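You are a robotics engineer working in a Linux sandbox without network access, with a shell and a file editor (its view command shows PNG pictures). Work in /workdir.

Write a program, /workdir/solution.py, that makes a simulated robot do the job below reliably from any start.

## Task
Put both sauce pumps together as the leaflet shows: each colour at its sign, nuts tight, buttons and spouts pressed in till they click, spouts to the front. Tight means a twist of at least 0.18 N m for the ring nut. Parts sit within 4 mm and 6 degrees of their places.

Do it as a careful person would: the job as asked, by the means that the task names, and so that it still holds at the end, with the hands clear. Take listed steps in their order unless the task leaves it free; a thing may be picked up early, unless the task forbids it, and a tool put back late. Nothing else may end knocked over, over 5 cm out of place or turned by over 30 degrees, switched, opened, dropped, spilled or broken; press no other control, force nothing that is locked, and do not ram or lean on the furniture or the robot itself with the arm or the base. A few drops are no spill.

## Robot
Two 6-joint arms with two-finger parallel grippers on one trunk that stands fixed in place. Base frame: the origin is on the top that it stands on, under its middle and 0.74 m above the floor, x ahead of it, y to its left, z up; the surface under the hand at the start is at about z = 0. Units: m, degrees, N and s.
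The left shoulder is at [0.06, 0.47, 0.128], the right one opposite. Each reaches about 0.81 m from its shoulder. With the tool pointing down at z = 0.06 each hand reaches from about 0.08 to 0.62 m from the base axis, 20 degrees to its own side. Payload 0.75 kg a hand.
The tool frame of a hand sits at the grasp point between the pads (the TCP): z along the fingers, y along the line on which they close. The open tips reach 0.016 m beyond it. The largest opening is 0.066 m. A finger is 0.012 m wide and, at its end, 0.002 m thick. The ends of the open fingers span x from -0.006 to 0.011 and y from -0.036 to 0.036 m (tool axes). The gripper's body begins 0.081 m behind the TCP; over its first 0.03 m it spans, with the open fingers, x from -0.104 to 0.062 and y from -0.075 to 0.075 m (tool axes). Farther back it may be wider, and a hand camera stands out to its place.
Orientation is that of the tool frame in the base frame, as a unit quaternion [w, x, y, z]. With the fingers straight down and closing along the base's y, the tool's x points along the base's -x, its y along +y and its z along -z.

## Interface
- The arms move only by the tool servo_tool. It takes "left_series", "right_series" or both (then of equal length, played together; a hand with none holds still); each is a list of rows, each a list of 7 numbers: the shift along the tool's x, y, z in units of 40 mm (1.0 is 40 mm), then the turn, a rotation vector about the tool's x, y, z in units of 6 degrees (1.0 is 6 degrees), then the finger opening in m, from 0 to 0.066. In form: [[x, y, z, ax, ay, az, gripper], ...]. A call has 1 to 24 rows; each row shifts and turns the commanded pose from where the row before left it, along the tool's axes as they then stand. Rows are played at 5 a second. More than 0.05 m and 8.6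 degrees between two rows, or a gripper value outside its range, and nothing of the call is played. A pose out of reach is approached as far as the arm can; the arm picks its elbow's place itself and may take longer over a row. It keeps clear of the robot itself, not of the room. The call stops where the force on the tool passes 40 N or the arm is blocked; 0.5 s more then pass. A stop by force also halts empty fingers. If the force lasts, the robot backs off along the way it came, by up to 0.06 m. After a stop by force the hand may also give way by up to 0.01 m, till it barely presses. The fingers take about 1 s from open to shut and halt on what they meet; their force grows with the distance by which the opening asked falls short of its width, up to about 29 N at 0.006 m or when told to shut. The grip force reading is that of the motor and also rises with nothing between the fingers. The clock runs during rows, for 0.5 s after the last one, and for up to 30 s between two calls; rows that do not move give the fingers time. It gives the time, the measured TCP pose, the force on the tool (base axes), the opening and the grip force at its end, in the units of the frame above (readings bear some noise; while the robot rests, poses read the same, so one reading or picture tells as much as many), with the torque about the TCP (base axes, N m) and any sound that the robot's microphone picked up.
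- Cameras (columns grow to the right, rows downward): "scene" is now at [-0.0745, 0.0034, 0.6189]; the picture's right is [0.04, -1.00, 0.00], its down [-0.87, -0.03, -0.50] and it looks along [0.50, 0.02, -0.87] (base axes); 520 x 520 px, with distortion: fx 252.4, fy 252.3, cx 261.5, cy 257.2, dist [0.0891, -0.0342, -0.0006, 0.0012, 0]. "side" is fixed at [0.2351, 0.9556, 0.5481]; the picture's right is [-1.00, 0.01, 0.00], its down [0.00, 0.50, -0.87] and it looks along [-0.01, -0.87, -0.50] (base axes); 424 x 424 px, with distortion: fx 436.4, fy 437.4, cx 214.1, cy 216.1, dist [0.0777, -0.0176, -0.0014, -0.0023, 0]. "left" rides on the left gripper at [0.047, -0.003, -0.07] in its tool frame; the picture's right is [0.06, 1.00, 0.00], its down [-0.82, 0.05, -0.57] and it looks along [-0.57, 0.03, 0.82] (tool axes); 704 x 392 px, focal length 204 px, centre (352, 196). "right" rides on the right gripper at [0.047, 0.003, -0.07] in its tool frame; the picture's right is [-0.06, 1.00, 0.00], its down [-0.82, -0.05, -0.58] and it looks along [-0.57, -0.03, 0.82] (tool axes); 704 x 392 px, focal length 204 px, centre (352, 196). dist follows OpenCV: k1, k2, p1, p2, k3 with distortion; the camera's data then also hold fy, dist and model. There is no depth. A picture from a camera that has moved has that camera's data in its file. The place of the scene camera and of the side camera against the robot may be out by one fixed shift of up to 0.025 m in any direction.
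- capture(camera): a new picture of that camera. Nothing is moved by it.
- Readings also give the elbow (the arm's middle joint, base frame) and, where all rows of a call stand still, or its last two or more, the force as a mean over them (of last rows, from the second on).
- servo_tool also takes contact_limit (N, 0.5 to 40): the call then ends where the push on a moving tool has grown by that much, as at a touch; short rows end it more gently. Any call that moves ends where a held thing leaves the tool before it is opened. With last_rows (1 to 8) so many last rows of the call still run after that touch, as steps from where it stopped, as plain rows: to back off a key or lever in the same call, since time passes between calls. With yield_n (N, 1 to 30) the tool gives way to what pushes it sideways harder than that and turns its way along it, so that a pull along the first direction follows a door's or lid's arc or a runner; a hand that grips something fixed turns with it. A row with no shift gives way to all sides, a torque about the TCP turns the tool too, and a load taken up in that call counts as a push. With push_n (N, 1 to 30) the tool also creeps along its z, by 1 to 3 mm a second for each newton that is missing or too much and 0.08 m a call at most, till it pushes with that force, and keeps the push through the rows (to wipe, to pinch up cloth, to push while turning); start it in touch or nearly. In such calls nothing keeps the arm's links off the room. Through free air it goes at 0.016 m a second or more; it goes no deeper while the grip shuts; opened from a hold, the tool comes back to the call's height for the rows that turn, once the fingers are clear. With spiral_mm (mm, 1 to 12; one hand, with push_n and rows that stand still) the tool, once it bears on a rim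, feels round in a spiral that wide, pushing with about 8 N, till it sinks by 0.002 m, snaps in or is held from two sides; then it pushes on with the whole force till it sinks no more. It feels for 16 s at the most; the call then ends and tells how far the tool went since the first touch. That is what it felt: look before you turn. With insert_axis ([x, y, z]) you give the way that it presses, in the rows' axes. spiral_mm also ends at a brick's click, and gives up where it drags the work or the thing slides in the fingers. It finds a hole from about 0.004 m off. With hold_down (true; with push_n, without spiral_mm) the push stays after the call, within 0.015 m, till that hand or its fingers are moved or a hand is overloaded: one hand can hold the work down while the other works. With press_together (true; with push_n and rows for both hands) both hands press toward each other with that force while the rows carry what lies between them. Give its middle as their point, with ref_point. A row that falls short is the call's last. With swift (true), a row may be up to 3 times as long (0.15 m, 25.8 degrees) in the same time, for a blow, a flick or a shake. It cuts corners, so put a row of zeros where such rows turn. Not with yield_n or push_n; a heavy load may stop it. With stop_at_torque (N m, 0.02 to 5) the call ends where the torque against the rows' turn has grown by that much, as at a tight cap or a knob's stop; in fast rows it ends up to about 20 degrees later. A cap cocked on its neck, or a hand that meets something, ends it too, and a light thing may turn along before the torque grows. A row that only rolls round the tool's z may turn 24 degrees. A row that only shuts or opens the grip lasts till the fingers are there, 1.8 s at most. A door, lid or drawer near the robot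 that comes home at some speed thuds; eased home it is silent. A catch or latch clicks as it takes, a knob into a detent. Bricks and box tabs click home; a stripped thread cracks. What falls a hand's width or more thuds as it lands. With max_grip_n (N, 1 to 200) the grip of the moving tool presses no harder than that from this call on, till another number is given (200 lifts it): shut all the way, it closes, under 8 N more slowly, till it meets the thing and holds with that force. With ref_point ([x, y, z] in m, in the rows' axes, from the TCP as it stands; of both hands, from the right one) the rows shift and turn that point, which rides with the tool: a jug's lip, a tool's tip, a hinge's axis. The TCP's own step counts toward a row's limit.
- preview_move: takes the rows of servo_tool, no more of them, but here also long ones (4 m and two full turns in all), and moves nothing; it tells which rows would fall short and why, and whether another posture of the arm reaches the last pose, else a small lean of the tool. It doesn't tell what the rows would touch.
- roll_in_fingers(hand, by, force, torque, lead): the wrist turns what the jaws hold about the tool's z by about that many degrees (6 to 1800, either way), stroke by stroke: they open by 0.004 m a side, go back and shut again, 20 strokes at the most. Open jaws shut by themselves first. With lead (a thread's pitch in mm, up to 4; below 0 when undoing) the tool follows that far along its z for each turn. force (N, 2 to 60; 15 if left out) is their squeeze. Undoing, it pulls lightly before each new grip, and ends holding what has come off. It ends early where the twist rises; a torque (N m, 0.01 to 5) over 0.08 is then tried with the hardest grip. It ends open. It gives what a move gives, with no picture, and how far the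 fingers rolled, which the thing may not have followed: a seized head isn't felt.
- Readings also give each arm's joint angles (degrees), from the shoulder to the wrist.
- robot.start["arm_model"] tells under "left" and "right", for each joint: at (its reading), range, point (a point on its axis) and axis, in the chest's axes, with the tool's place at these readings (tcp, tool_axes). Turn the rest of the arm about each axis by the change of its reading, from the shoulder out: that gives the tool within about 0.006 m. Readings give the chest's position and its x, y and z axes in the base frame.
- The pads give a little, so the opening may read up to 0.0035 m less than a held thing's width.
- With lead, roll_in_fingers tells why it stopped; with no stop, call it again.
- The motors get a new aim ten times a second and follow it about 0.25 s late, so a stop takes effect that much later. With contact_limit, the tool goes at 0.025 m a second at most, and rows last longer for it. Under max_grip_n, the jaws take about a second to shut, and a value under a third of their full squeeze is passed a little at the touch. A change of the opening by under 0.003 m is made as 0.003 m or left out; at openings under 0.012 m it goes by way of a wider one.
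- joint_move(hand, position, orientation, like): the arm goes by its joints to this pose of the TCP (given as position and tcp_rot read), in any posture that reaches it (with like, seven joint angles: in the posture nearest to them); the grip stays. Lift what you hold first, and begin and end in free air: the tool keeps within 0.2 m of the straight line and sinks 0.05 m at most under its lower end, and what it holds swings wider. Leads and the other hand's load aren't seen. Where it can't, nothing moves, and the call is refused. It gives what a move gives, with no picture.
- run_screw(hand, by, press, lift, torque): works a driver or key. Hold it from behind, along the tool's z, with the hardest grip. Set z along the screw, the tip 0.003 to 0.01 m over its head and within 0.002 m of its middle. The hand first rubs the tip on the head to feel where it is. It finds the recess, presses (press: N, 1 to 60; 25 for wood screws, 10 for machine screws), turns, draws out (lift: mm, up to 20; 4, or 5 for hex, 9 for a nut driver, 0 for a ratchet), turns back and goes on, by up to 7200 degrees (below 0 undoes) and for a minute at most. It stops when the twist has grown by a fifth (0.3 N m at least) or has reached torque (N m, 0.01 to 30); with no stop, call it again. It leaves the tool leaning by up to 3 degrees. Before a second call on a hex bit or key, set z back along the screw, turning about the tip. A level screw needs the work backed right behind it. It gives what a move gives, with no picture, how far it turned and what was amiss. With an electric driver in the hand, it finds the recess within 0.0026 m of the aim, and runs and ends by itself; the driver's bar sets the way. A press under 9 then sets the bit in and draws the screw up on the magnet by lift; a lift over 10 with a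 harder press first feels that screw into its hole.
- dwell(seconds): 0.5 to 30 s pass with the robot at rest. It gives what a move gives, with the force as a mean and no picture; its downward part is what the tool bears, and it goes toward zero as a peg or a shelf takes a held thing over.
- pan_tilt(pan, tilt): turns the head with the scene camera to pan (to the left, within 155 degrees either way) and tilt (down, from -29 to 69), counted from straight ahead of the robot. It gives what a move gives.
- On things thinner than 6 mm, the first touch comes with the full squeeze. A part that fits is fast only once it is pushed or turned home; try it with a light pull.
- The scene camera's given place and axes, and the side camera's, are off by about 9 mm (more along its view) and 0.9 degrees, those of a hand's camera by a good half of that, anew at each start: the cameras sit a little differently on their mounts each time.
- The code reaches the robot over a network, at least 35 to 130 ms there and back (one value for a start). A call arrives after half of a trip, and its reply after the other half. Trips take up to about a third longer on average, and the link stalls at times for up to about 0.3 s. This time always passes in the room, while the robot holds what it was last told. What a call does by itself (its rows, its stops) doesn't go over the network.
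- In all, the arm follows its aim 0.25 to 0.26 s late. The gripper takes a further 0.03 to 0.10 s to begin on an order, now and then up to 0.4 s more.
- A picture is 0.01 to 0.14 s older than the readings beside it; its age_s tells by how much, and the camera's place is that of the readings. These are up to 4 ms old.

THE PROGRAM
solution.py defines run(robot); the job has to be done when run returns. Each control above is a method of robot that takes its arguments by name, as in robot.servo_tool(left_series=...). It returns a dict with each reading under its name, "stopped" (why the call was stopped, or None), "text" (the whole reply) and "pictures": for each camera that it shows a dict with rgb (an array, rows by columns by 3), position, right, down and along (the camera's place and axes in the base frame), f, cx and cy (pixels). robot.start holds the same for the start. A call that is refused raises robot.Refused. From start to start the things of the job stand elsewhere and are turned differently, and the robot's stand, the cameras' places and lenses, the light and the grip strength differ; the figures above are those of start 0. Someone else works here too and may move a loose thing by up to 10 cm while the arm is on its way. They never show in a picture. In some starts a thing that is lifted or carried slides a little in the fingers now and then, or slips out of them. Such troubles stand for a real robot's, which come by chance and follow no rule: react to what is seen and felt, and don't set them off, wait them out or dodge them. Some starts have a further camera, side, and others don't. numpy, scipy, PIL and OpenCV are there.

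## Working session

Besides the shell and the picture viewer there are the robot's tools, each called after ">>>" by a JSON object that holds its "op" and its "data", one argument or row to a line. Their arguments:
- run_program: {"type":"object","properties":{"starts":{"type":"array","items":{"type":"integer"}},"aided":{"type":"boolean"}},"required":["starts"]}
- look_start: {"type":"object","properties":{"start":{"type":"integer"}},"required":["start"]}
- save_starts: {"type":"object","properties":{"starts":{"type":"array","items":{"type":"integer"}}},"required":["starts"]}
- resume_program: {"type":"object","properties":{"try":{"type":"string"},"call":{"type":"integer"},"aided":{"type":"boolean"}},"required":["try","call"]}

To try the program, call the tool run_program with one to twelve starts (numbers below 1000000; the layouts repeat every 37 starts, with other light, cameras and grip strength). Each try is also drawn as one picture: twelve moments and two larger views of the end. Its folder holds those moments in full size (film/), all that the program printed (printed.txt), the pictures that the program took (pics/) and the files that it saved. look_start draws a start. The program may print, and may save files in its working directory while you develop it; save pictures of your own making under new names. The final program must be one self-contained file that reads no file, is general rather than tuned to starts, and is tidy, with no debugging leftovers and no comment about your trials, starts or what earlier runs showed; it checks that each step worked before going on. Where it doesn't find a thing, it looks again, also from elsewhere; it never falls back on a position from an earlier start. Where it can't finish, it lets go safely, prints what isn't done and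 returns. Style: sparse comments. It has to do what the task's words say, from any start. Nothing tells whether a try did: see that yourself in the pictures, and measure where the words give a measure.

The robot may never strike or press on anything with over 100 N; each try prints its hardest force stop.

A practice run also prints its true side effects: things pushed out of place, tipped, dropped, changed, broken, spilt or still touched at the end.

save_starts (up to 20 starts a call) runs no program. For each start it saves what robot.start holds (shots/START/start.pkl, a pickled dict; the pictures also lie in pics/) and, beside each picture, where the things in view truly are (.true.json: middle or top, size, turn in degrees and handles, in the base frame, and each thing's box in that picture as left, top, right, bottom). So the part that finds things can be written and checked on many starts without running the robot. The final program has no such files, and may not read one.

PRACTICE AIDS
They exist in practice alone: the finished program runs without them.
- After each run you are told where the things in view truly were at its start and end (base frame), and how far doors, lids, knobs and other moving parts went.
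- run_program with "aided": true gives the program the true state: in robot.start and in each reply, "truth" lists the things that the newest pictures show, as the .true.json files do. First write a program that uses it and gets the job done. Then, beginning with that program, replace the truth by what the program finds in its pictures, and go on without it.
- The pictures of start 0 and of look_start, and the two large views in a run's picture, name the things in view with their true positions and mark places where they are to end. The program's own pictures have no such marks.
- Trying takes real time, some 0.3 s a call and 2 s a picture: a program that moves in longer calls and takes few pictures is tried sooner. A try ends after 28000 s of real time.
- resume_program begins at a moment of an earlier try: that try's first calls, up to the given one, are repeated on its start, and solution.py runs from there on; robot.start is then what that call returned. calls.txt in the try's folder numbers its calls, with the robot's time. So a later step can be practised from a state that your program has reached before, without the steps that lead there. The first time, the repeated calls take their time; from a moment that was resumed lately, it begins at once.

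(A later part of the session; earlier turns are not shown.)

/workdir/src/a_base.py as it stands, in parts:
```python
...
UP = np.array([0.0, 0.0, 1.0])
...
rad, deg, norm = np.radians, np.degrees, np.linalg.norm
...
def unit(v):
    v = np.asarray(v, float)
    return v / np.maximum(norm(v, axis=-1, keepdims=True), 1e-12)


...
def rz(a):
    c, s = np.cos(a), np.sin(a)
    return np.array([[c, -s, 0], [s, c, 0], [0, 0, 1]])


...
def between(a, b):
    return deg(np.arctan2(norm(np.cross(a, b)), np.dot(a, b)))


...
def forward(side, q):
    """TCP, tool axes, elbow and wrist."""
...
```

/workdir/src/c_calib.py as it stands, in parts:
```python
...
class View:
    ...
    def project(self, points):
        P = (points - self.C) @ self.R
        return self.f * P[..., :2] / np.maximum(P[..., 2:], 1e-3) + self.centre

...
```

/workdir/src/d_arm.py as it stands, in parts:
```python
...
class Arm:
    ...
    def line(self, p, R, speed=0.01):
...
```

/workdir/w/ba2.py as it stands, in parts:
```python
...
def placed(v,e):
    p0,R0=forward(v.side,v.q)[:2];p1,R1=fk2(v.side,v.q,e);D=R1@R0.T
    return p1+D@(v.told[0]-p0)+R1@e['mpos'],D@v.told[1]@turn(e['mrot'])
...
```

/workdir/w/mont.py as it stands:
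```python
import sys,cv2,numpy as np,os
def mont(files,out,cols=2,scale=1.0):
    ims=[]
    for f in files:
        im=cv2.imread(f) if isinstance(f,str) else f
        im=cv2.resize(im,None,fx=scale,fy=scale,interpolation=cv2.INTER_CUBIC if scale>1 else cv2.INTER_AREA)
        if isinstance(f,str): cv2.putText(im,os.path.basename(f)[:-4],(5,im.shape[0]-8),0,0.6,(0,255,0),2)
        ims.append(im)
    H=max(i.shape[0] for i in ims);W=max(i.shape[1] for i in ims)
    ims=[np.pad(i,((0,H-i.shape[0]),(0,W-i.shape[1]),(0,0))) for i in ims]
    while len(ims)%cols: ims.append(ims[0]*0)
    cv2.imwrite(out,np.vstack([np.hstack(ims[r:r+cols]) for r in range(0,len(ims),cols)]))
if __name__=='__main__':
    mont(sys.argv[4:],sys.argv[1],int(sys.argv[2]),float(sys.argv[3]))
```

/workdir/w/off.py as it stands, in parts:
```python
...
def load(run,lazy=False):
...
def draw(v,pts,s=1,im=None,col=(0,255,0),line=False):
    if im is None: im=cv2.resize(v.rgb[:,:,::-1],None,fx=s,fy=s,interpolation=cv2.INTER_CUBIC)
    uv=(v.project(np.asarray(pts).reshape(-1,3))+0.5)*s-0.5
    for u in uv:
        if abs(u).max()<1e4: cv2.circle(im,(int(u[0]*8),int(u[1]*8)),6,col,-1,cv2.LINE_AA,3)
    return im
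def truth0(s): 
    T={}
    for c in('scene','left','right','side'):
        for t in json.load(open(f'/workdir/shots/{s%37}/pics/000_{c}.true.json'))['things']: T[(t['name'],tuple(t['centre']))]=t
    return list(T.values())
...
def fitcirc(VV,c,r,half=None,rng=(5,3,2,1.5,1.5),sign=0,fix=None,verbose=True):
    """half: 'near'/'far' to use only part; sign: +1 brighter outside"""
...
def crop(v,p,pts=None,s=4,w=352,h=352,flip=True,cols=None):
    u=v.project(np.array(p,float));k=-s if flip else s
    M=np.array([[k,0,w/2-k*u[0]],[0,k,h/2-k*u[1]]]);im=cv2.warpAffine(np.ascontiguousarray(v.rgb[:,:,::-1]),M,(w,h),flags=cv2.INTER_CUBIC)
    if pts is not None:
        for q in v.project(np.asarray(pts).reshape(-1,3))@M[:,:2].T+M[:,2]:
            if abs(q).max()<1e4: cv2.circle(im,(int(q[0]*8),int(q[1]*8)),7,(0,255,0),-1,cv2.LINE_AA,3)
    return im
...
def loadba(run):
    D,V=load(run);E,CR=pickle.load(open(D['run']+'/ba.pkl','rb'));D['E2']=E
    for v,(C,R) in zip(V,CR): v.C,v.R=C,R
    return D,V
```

View /workdir/w/a.png

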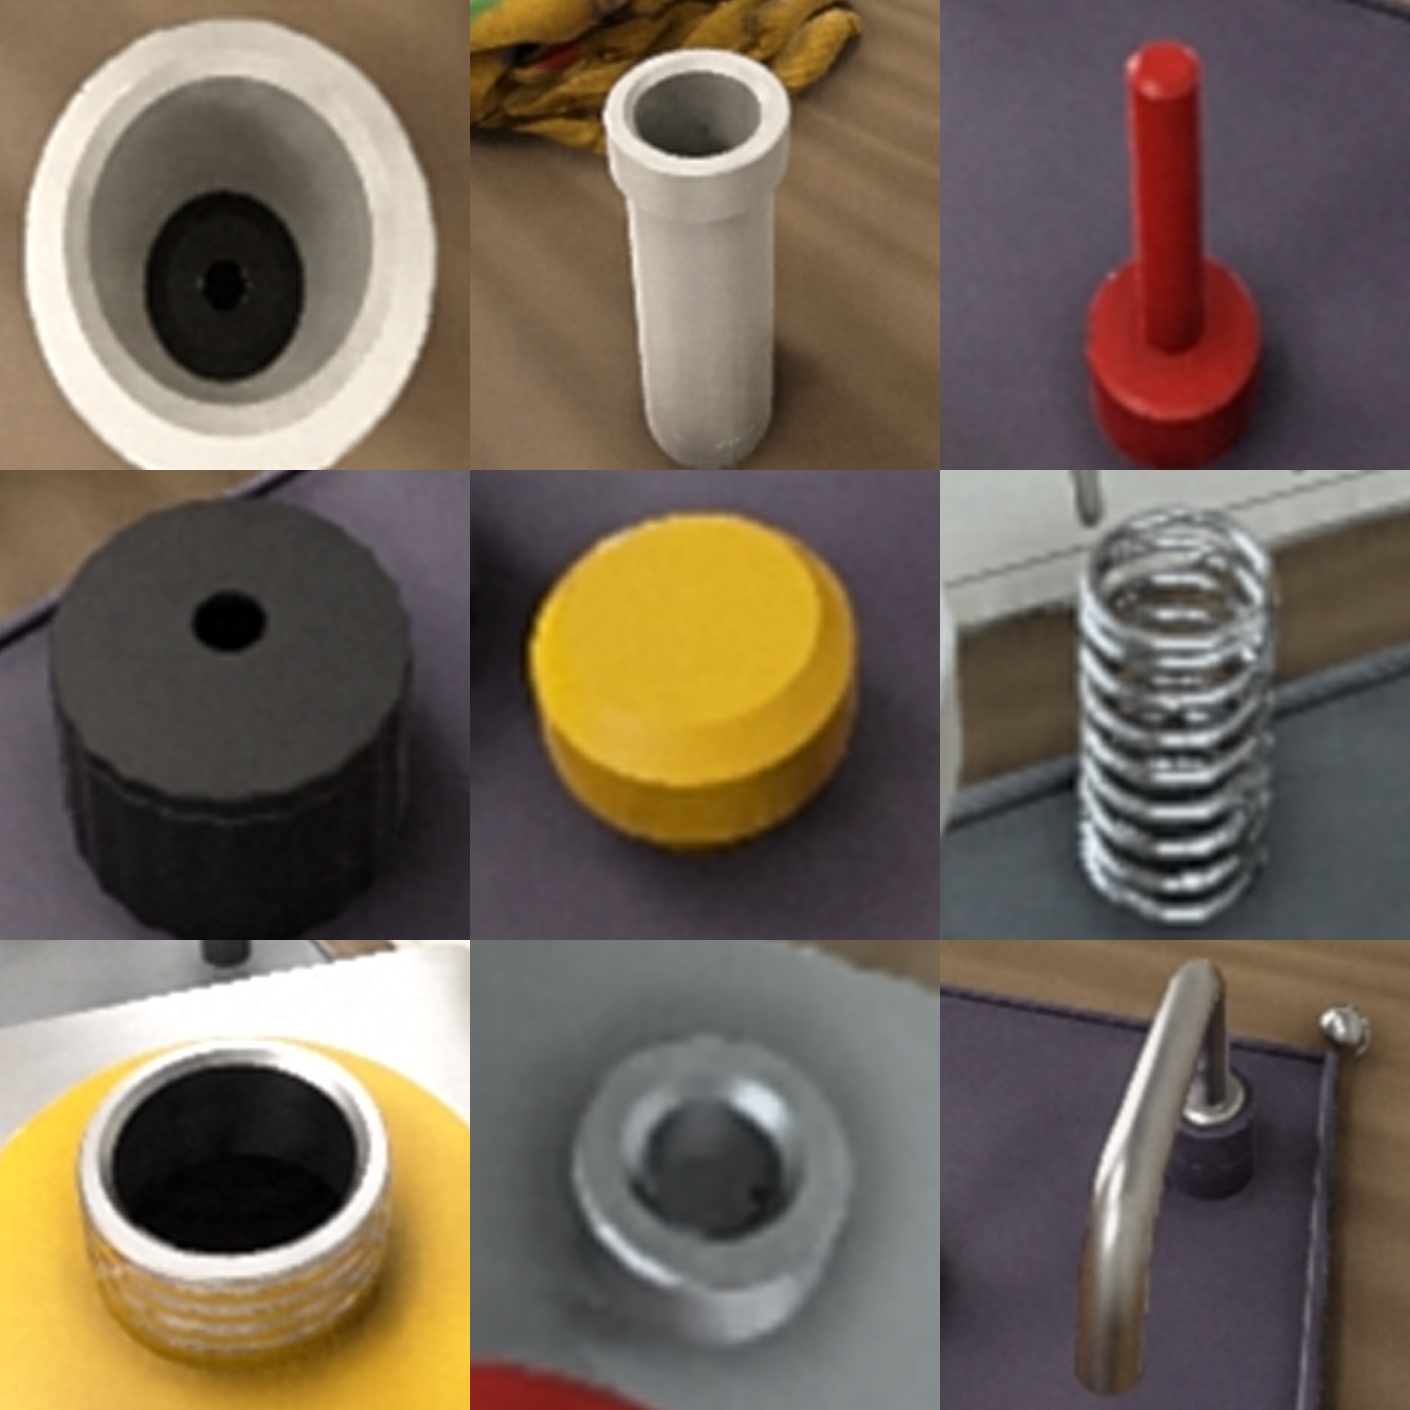

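```bash
cd /workdir; export OMP_NUM_THREADS=1; cat >> w/off.py <<'E'
def rzmap(VV,c,rmax,z0,z1,res=0.00025):
    rs=np.arange(0.001,rmax,res);zs=np.arange(z1,z0,-res);a=np.linspace(0,2*np.pi,48,endpoint=False);e=np.c_[np.cos(a),np.sin(a),0*a]
    S=np.zeros((len(zs),len(rs)));N=S*0+1e-9
    for v in VV:
        g=cv2.GaussianBlur(np.sqrt(v.rgb.astype(np.float32)),(0,0),0.6)
        gx,gy=cv2.Sobel(g,-1,1,0,ksize=1),cv2.Sobel(g,-1,0,1,ksize=1)
        for ee in e:
            P=np.r_[c[:2],0]+rs[None,:,None]*ee+zs[:,None,None]*UP
            u=v.project(P);t=unit(v.project(P+1e-4*np.cross(UP,ee))-u);u=u.astype(np.float32)
            X,Y=(cv2.remap(k,u[...,0],u[...,1],cv2.INTER_CUBIC) for k in (gx,gy))
            n=norm(X*t[...,1:]-Y*t[...,:1],axis=2);al=norm(X*t[...,:1]+Y*t[...,1:],axis=2)
            ok=(u[...,1]>2)&(u[...,1]<150)
            S+=ok*np.sqrt(np.maximum(n-2*al,0));N+=ok
    return S/N,rs,zs
def showrz(S,rs,zs,zref=0,k=3):
    pk=(S==ndimage.maximum_filter(S,7))&(S>0.45*S.max());o=sorted([(round(S[i,j],2),round(rs[j]*1000,1),round((zs[i]-zref)*1000,1)) for i,j in zip(*np.nonzero(pk))])[::-1][:12]
    print(' '.join(f'(r{r} z{z} {s})' for s,r,z in o))
    im=cv2.applyColorMap((S/S.max()*255).astype(np.uint8),cv2.COLORMAP_INFERNO);im=cv2.resize(im,None,fx=k,fy=k)
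    res=rs[1]-rs[0]
    for r in range(5,int(rs[-1]*1000),5): cv2.putText(im,str(r),(int((r/1000-rs[0])/res*k)-6,12),0,.4,(255,255,255));cv2.line(im,(int((r/1000-rs[0])/res*k),0),(int((r/1000-rs[0])/res*k),5000),(90,90,90))
    for z in range(-50,200,10):
        y=int((zs[0]-zref-z/1000)/res*k);cv2.line(im,(0,y),(5000,y),(90,90,90));cv2.putText(im,str(z),(0,y),0,.4,(255,255,255))
    return im
E
cat > w/t1.py <<'E'
exec(open('w/off.py').read())
D,V=loadba('007_start0')
T=truth0(0);ims=[]
def views(name,side): return [v for v in V if getattr(v,'tag','')==name and v.side==side]
VV=views('pump barrel',-1);x=fitcirc(VV,[.425,-.121,.092],.019,half='far');ims.append(showrz(*rzmap(VV,x,.022,-.005,.1),zref=x[2]-.092))
VV=views('red plunger',-1);x=fitcirc(VV,[.3,-.297,.02],.013,half='far',rng=(4,3,2,2));ims.append(showrz(*rzmap(VV,x,.018,0,.08),zref=.008))
VV=views('ring nut',-1);x=fitcirc(VV,[.221,-.204,.036],.0055);ims.append(showrz(*rzmap(VV,x,.029,0,.045),zref=x[2]-.028))
VV=views('yellow pump button',-1);x=fitcirc(VV,[.239,-.266,.032],.019,half='far');ims.append(showrz(*rzmap(VV,x,.022,0,.045),zref=.008))
VV=views('stand',-1);x=fitcirc(VV,[.257,.004,.126],.04,half='near');ims.append(showrz(*rzmap(VV,x,.043,.115,.15)))
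y=fitcirc(VV,[.139,.025,.126],.04,half='near')
ax=unit((x-y)[:3]*[1,1,0]);fr=np.cross(ax,UP);print(norm((x-y)[:3]),ax,fr)
VV=views('stand',1)
s=fitcirc(VV,x[:3]+fr*.056+UP*.014,.011,rng=(8,5,3,2,2),half='far');print((s-x)[:3]@np.c_[ax,fr,UP]*1000)
s=fitcirc(VV,y[:3]+fr*.056+UP*.014,.011,rng=(8,5,3,2,2),half='far');print((s-y)[:3]@np.c_[ax,fr,UP]*1000)
ims.append(showrz(*rzmap(VV,s,.016,.115,.15)))
H=max(i.shape[0] for i in ims)
pad=lambda i,h,w:np.pad(i,((0,h-i.shape[0]),(0,w-i.shape[1]),(0,0)))
cv2.imwrite('w/a.png',np.hstack([pad(ims[0],H,270),pad(ims[1],H,220),pad(np.vstack([pad(i,560,350) for i in ims[2:4]]),H,350),pad(np.vstack([pad(i,560,520) for i in ims[4:]]),H,520)]))
E
python3 w/t1.py
```

```text
c [ 425.26 -120.05   91.19] D 37.62 n 188 mad 0.24
(r13.3 z90.1 2.28) (r19.0 z91.8 2.16) (r15.2 z92.3 1.18)
c [ 300.49 -296.26   20.13] D 26.78 n 112 mad 0.26
(r13.3 z13.0 1.32) (r5.0 z63.5 1.0) (r13.8 z4.5 0.98) (r4.0 z65.8 0.87) (r12.5 z24.7 0.62)
c [ 221.55 -203.4    36.45] D 10.49 n 288 mad 0.23
(r5.0 z27.8 2.99)
c [ 238.93 -265.54   32.69] D 38.38 n 159 mad 0.03
(r19.2 z24.7 2.19) (r15.0 z29.0 1.28)
c [257.17   5.12 126.17] D 80.05 n 79 mad 0.22
(r16.2 z139.0 2.77) (r17.8 z141.0 1.74) (r39.8 z125.7 1.63) (r20.5 z140.2 1.42) (r19.5 z142.8 1.25)
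c [139.16  25.96 125.43] D 80.28 n 50 mad 0.09
0.11983326365106796 [ 0.98 -0.17  0.  ] [-0.17 -0.98  0.  ]
c [244.66 -46.32 136.6 ] D 21.01 n 110 mad 0.57
[-3.37 52.84 10.43]
c [129.75 -30.59 138.92] D 20.97 n 143 mad 0.26
[ 0.56 57.32 13.5 ]
(r5.5 z137.2 2.01) (r7.2 z139.0 1.44) (r11.2 z138.2 1.06)
```

View /workdir/w/a.png

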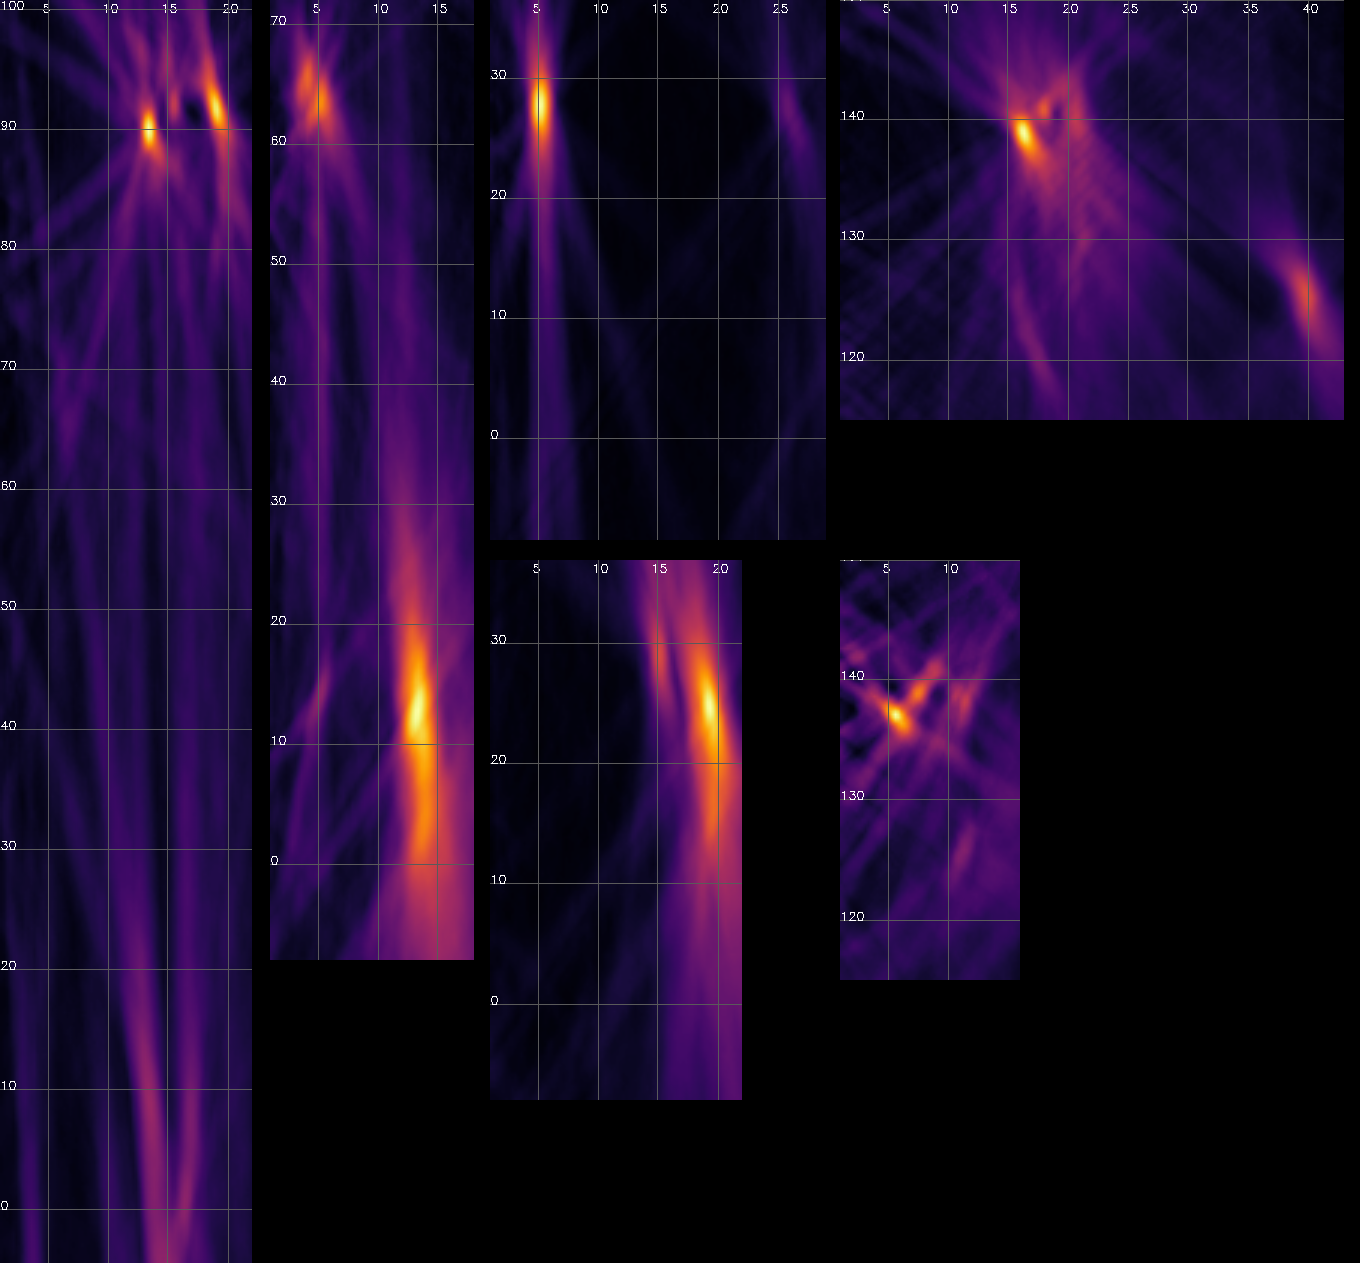

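```bash
cd /workdir; export OMP_NUM_THREADS=1; cat >> w/off.py <<'E'
def vplane(v,c,d,s0,s1,z0,z1,k=5,grid=True):
    S,Z=np.meshgrid(np.arange(s0,s1,1/k),np.arange(z1,z0,-1/k));P=np.array(c)+S[...,None]*np.array(d)/1000+Z[...,None]*UP/1000
    u=v.project(P).astype(np.float32);im=cv2.remap(np.ascontiguousarray(v.rgb[:,:,::-1]),u[...,0],u[...,1],cv2.INTER_CUBIC)
    if grid:
      for s in range(-200,200,10):
        for z in range(-200,200,10): cv2.circle(im,(int((s-s0)*k),int((z1-z)*k)),2 if s==0 or z==0 else 1,(0,255,0),-1)
    return im
E
cat > w/t1.py <<'E'
exec(open('w/off.py').read())
ims=[]
for run,s,off in (('007_start0',0,{1:[-3.9,1.5,-1],-1:[-3.3,1.4,0]}),('007_start28',28,{1:[-5.5,-1,-1.5],-1:[-8.7,-1.2,-2]})):
  D,V=loadba(run)
  for t in truth0(s):
    if t['name']!='spout':continue
    sd=1 if t['centre'][1]>0 else -1
    c=np.r_[t['centre'][:2],0]+np.array(off[sd])/1000;d=-rz(rad(t['yaw']))[:,1];n=np.cross(d,UP);print(t)
    def sc(v):
        u=v.project(np.array([c+d*.045+UP*.08,c-d*.045+UP*.08,c-d*.045,c+d*.045+UP*.04]));
        if (u[:,1]<0).any() or (u[:,1]>175).any() or (u[:,0]<0).any() or (u[:,0]>700).any(): return 0
        w=v.C-c-UP*.05;return abs(unit(w)@n)**2/norm(w)
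    for v in sorted(V,key=sc)[::-1][:3]: ims.append(vplane(v,c,d,-55,55,-5,90,4))
mont(ims,'w/a.png',3,1)
E
python3 w/t1.py
```

```text
{'name': 'spout', 'centre': [0.322, 0.24, 0.044], 'size': [0.018, 0.088, 0.073], 'yaw': -93.0, 'tilt': 2, 'foot_top_z': [0.006, 0.081], 'box': [147, 239, 190, 261]}
{'name': 'spout', 'centre': [0.328, -0.362, 0.044], 'size': [0.018, 0.088, 0.073], 'yaw': -87.0, 'tilt': 1, 'foot_top_z': [0.007, 0.081], 'box': [170, 136, 197, 152]}
{'name': 'spout', 'centre': [0.379, 0.172, 0.044], 'size': [0.018, 0.088, 0.073], 'yaw': -90.0, 'tilt': 1, 'foot_top_z': [0.007, 0.081], 'box': [124, 218, 167, 243]}
{'name': 'spout', 'centre': [0.38, -0.398, 0.044], 'size': [0.018, 0.088, 0.073], 'yaw': -90.0, 'tilt': 1, 'foot_top_z': [0.007, 0.081], 'box': [126, 114, 153, 123]}
```

View /workdir/w/a.png

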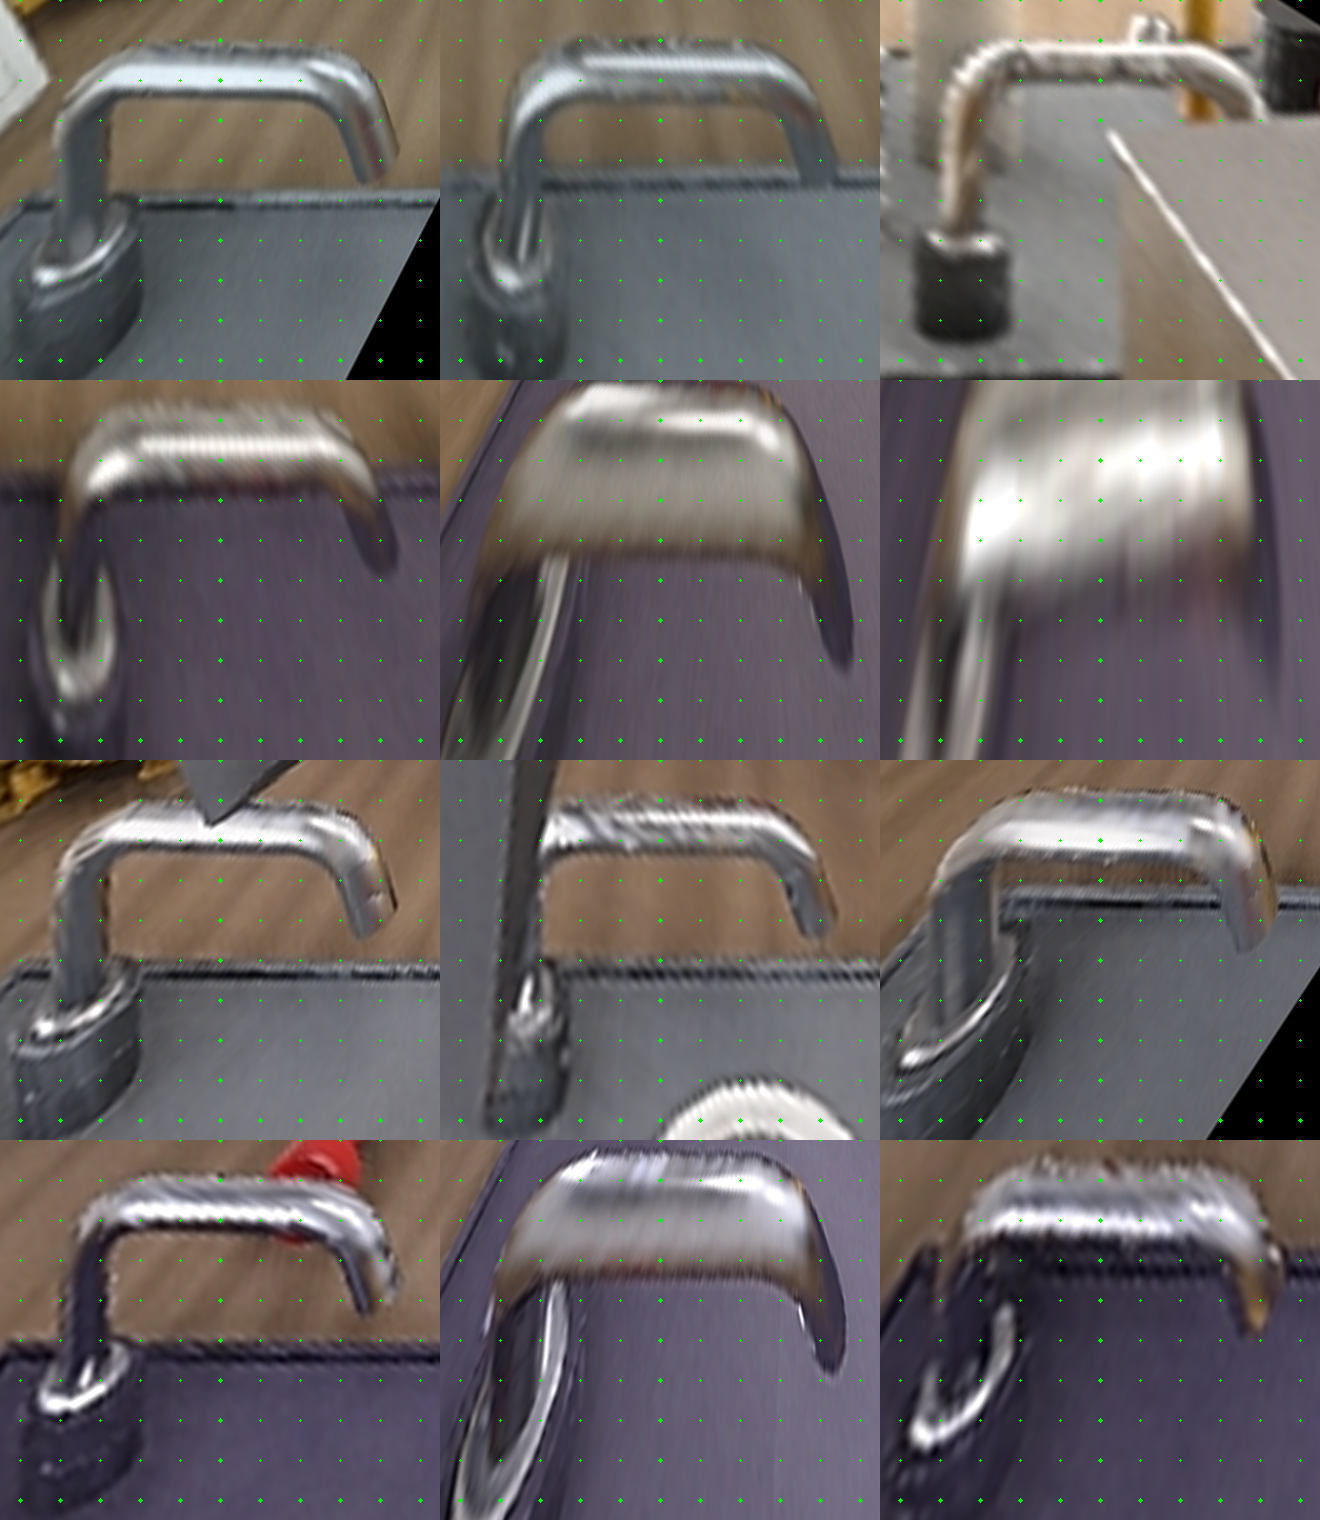

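```bash
cd /workdir; export OMP_NUM_THREADS=1; cat > w/t1.py <<'E'
exec(open('w/off.py').read())
D,V=load('007_start0')
ims=[]
for v in [V[i] for i in (100,102,104,106,108,110)]:
    e=D['E'][v.side];p,R=forward(v.side,v.q+e[:6])[:2];print(v.opening,R.T@(v.C-p)*1000)
    im=(255*(v.rgb[:,:,::-1]/255.)**0.6).astype(np.uint8)
    P=[[x,s*v.opening/2,z] for s in(-1,1) for x in (-.006,.006) for z in np.arange(.016,-.06,-.008)]
    ims.append(draw(v,p+np.array(P)@R.T,im=im.copy()))
mont(ims,'w/a.png',2,1)
E
python3 w/t1.py
```

```text
0.066 [ 50.92  -5.74 -67.64]
0.0351 [ 51.01  -5.55 -67.68]
0.0081 [ 50.9   -5.69 -67.97]
0.066 [ 40.89   5.33 -59.25]
0.0351 [ 40.96   5.2  -59.23]
0.0081 [ 40.54   5.41 -59.27]
```

View /workdir/w/a.png

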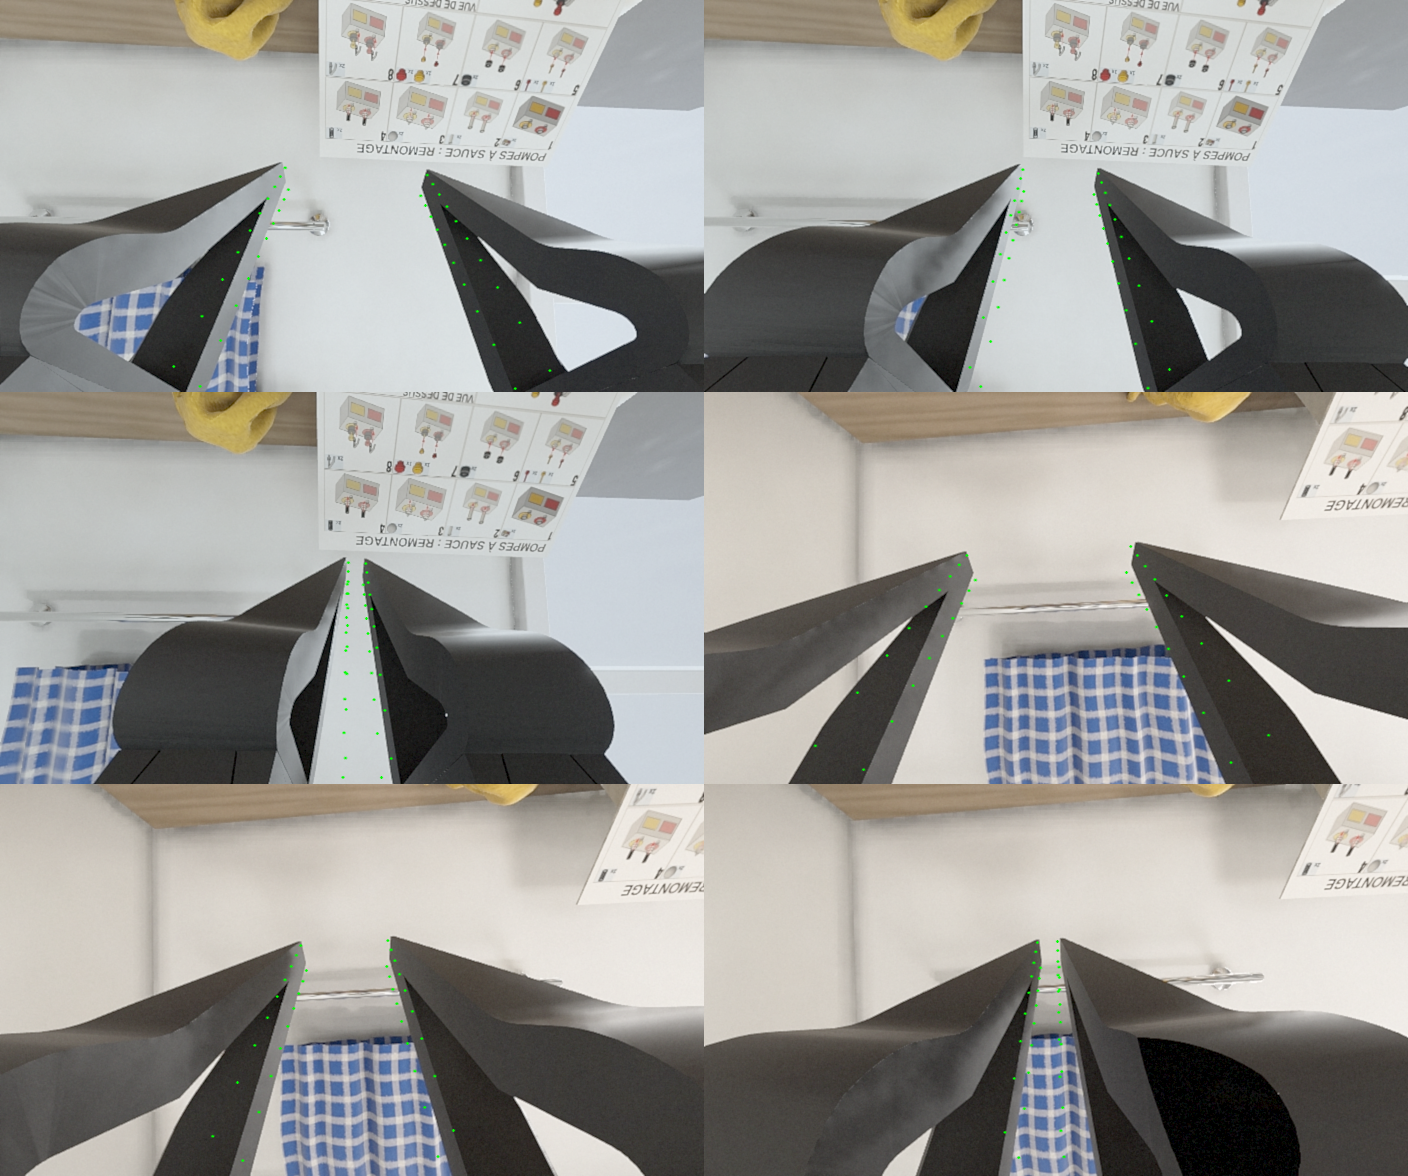

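```bash
cd /workdir; export OMP_NUM_THREADS=1; cat > w/t1.py <<'E'
exec(open('w/off.py').read())
ims=[]
for run in ('007_start0','007_start28'):
  D,V=load(run);E2=pickle.load(open(D['run']+'/ba.pkl','rb'))[0]
  F=[v for v in V if getattr(v,'tag','')=='finger']
  for v in (F[0],F[6]):
    e=E2[int(v.side<0)];e=np.r_[e['off'],e['mpos'],e['mrot']];v.C,v.R=v.placed(e);p,R=forward(v.side,v.q+e[:6])[:2];print(v.opening,R.T@(v.C-p)*1000)
    v.rgb=(255*(v.rgb/255.)**0.5).astype(np.uint8)
    v.C,v.R=R.T@(v.C-p),R.T@v.R
    for s in(-1,1): ims.append(vplane(v,[0,s*v.opening/2,0],[1,0,0],-25,33,-75,25,6))
mont(ims,'w/a.png',4,1)
E
python3 w/t1.py
```

```text
0.066 [ 51.03  -5.67 -67.21]
0.066 [ 40.64   5.51 -59.19]
0.0661 [ 41.39  -0.24 -70.96]
0.0661 [ 55.38   3.07 -79.2 ]
```

View /workdir/w/a.png

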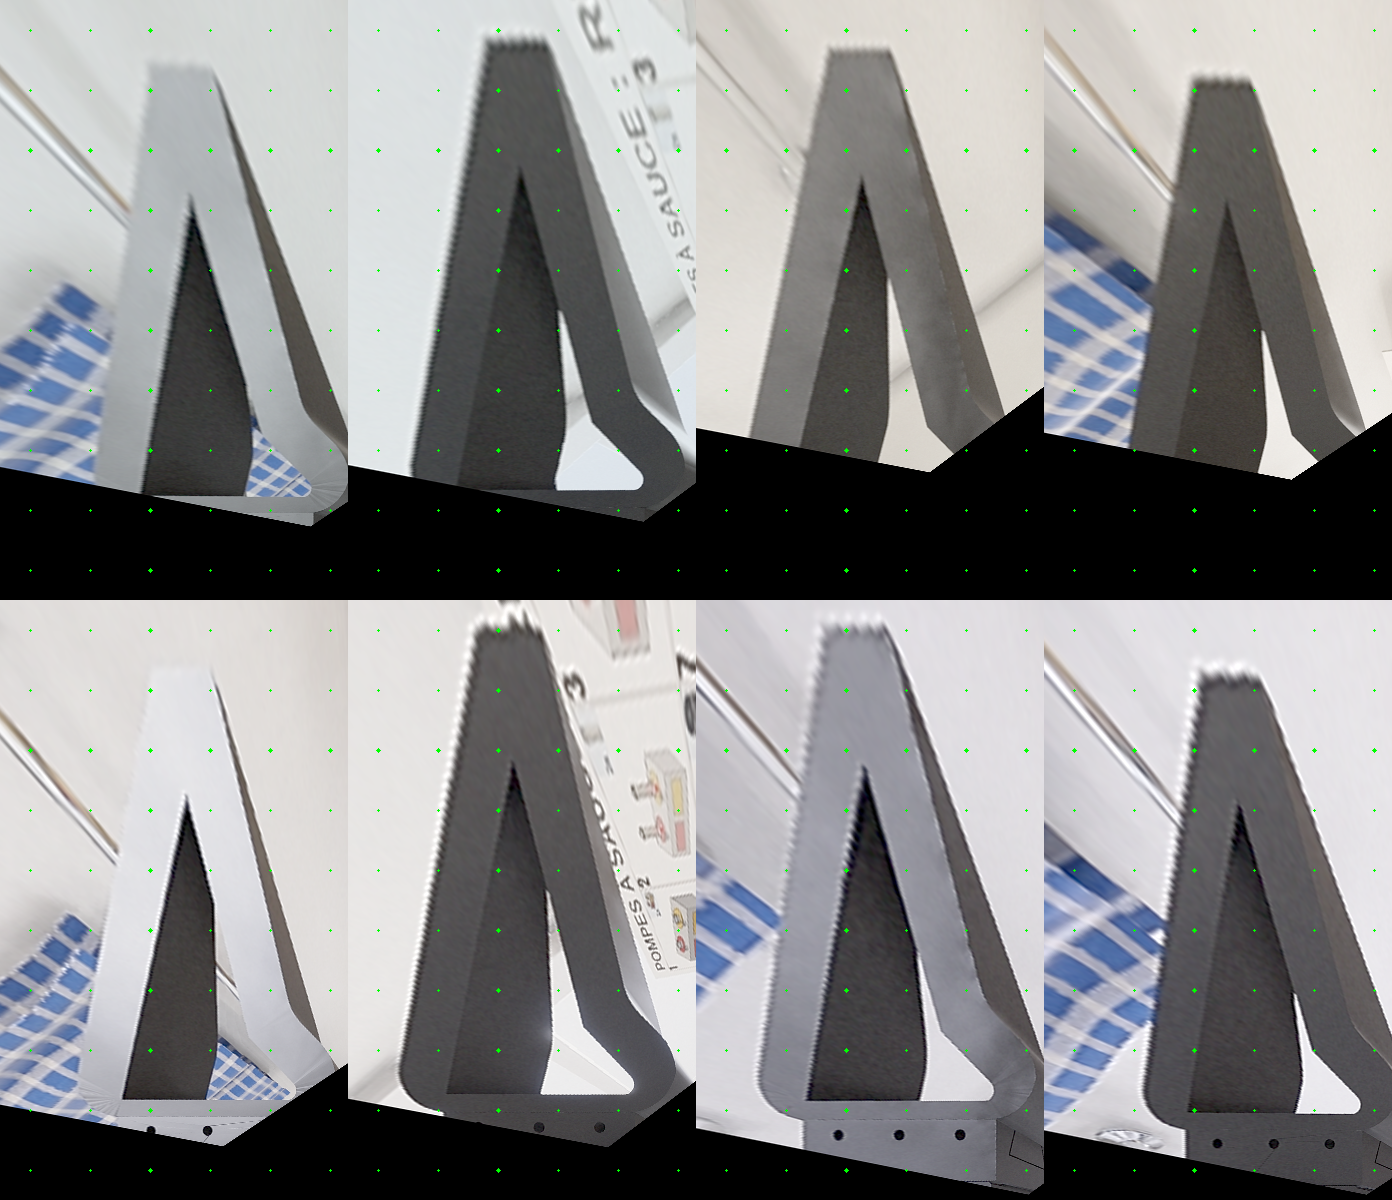

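```bash
cd /workdir; export OMP_NUM_THREADS=1
cat > w/t1.py <<'E'
exec(open('w/off.py').read())
D,V=loadba('007_start0')
ims=[]
def side(v,c,w,h,k):
    c=np.array(c);d=unit(np.cross(UP,v.C-c));v.rgb=(255*(v.rgb/255.)**0.6).astype(np.uint8);print(between(v.C-c-UP*.02,UP))
    return vplane(v,c,d,-w,w,-15,h,k)
def best(c,n=1):
    c=np.array(c)
    def sc(v):
        u=v.project(np.array([c,c+UP*.05]));w=v.C-c
        if (u[:,1]<5).any() or (u[:,1]>165).any() or (u[:,0]<5).any() or (u[:,0]>700).any(): return 0
        return (norm(w[:2])/norm(w))**4/norm(w)
    return sorted(V[:100],key=sc)[::-1][:n]
ims+=[side(v,[.42526,-.12005,-.0008],24,102,7) for v in best([.42526,-.12005,0],2)]
ims+=[side(v,[.30049,-.29626,.0085],24,102,7) for v in best([.3,-.296,0],2)]
mont(ims,'w/a.png',4,1);a=cv2.imread('w/a.png')
ims=[side(v,[.23893,-.26554,.0085],33,45,5) for v in best([.239,-.2655,0],4)]
ims+=[side(v,[.22155,-.2034,.0085],33,45,5) for v in best([.2215,-.2034,0],4)]
mont(ims,'w/b.png',4,1);b=cv2.imread('w/b.png');cv2.imwrite('w/a.png',np.vstack([a[:,:1320],b]))
E
python3 w/t1.py
```

```text
66.94624358231158
56.45361848274797
48.22386809707306
47.34063758842925
59.41269541116047
50.93371739004417
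43.93711966665432
43.2562953280163
62.21990085227169
57.744924425028415
62.681933584073455
48.563102775379825
```

View /workdir/w/a.png

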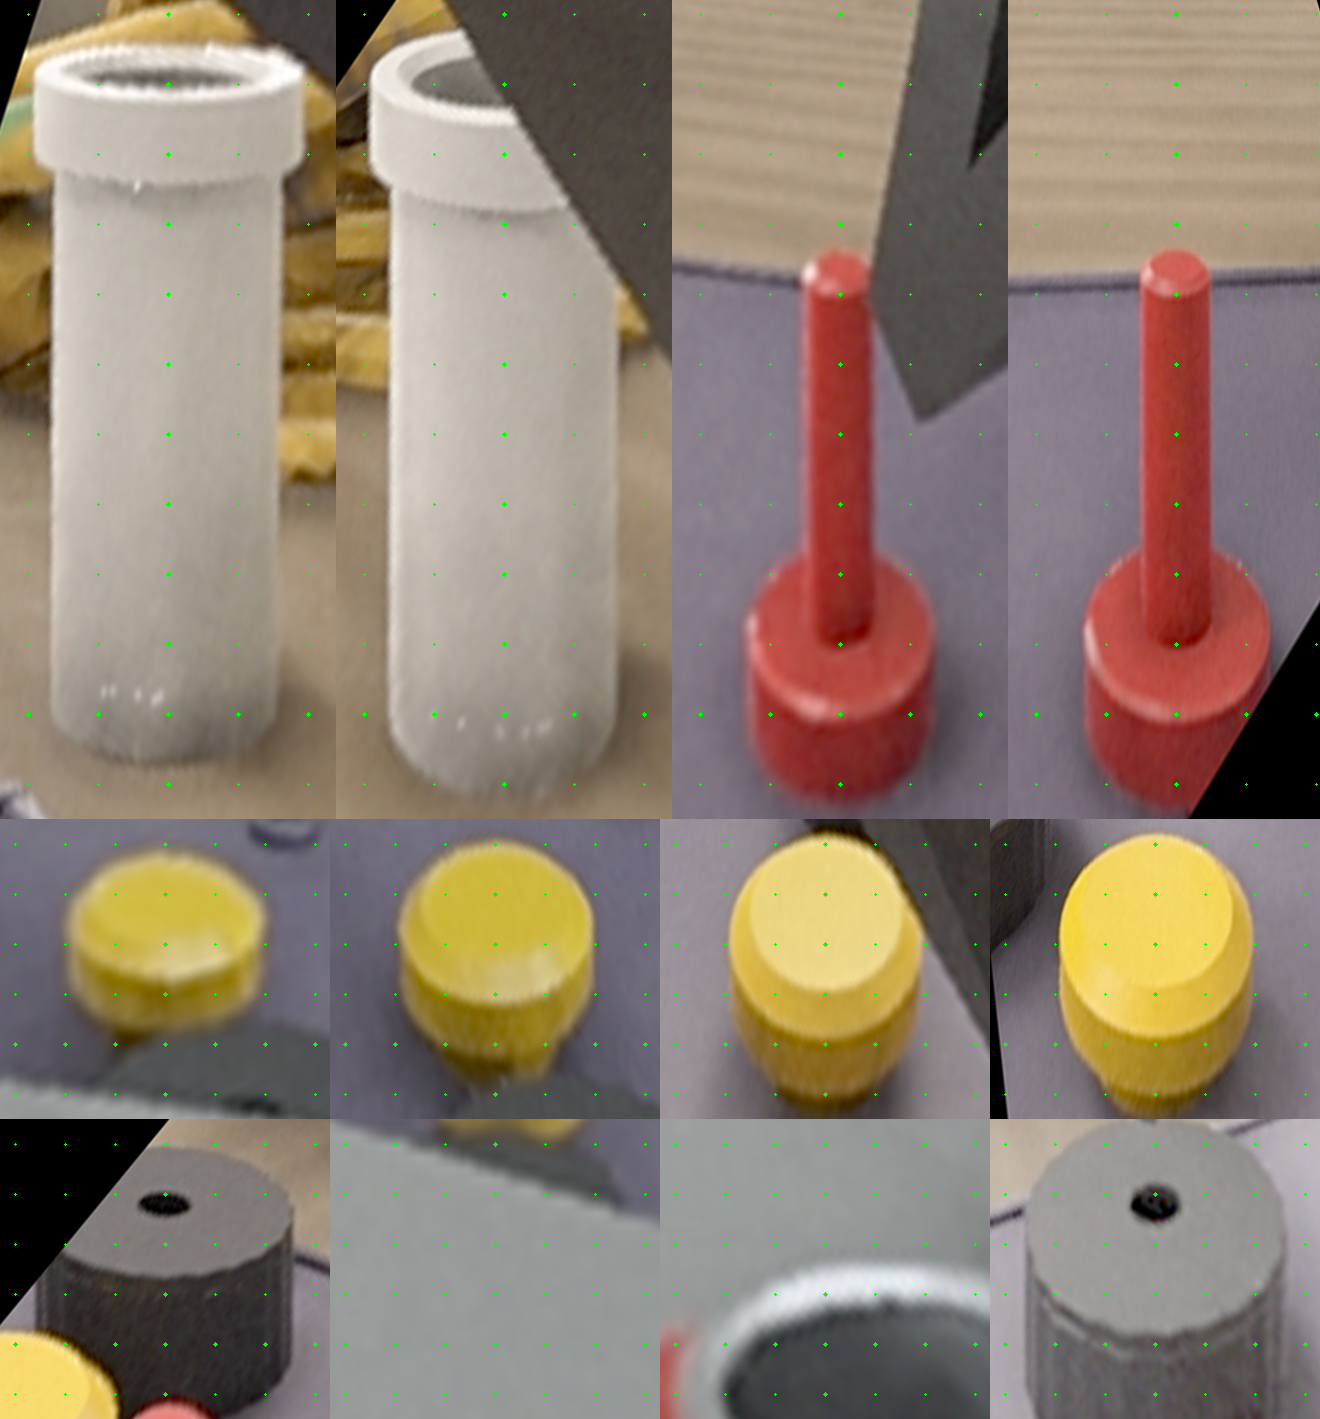

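```bash
cd /workdir; export OMP_NUM_THREADS=1; cat > w/t1.py <<'E'
exec(open('w/off.py').read())
ims=[]
for run,s,off in (('007_start0',0,{1:[-3.9,1.5,-1],-1:[-3.3,1.4,0]}),('007_start28',28,{1:[-5.5,-1,-1.5],-1:[-8.7,-1.2,-2]})):
  D,V=loadba(run)
  for t in truth0(s):
    if t['name'] not in('pump spring','valve ball'):continue
    sd=1 if t['centre'][1]>0 else -1
    c=np.array(t['centre'])+np.array(off[sd])/1000
    def sc(v):
        u=v.project(c)
        if u[1]<8 or u[1]>(380 if 310<u[0]<400 else 160) or u[0]<5 or u[0]>700: return 0
        return 1/norm(v.C-c)
    S=[v for v in sorted(V[:30],key=sc)[::-1] if sc(v)];print(t['name'],[round(1/sc(v),2) for v in S])
    ims+=[crop(v,c,s=3 if 'spr' in t['name'] else 4,w=176,h=176) for v in (S+S)[:8]]
mont(ims,'w/a.png',8,1)
E
python3 w/t1.py
```

```text
valve ball [np.float64(0.3), np.float64(0.32), np.float64(0.33), np.float64(0.34), np.float64(0.35), np.float64(0.69), np.float64(0.73), np.float64(0.93)]
pump spring [np.float64(0.25), np.float64(0.27), np.float64(0.29), np.float64(0.31), np.float64(0.31), np.float64(0.31), np.float64(0.36), np.float64(0.4), np.float64(0.6), np.float64(0.61)]
valve ball [np.float64(0.29), np.float64(0.3), np.float64(0.32), np.float64(0.33), np.float64(0.35), np.float64(0.42), np.float64(0.48), np.float64(0.71), np.float64(0.72)]
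pump spring [np.float64(0.26), np.float64(0.27), np.float64(0.3), np.float64(0.3), np.float64(0.33), np.float64(0.63), np.float64(0.69), np.float64(0.75)]
valve ball [np.float64(0.31), np.float64(0.31), np.float64(0.32), np.float64(0.33), np.float64(0.35), np.float64(0.41), np.float64(0.44), np.float64(0.52), np.float64(0.53), np.float64(0.55), np.float64(0.57), np.float64(0.63), np.float64(0.76)]
pump spring [np.float64(0.27), np.float64(0.28), np.float64(0.32), np.float64(0.34), np.float64(0.34), np.float64(0.61), np.float64(0.65), np.float64(0.67), np.float64(0.72), np.float64(0.86)]
valve ball [np.float64(0.29), np.float64(0.35), np.float64(0.4), np.float64(0.42), np.float64(0.6), np.float64(0.6), np.float64(0.61), np.float64(0.69)]
pump spring [np.float64(0.27), np.float64(0.28), np.float64(0.3), np.float64(0.31), np.float64(0.34), np.float64(0.35), np.float64(0.36), np.float64(0.37), np.float64(0.38), np.float64(0.55), np.float64(0.56), np.float64(0.74)]
```

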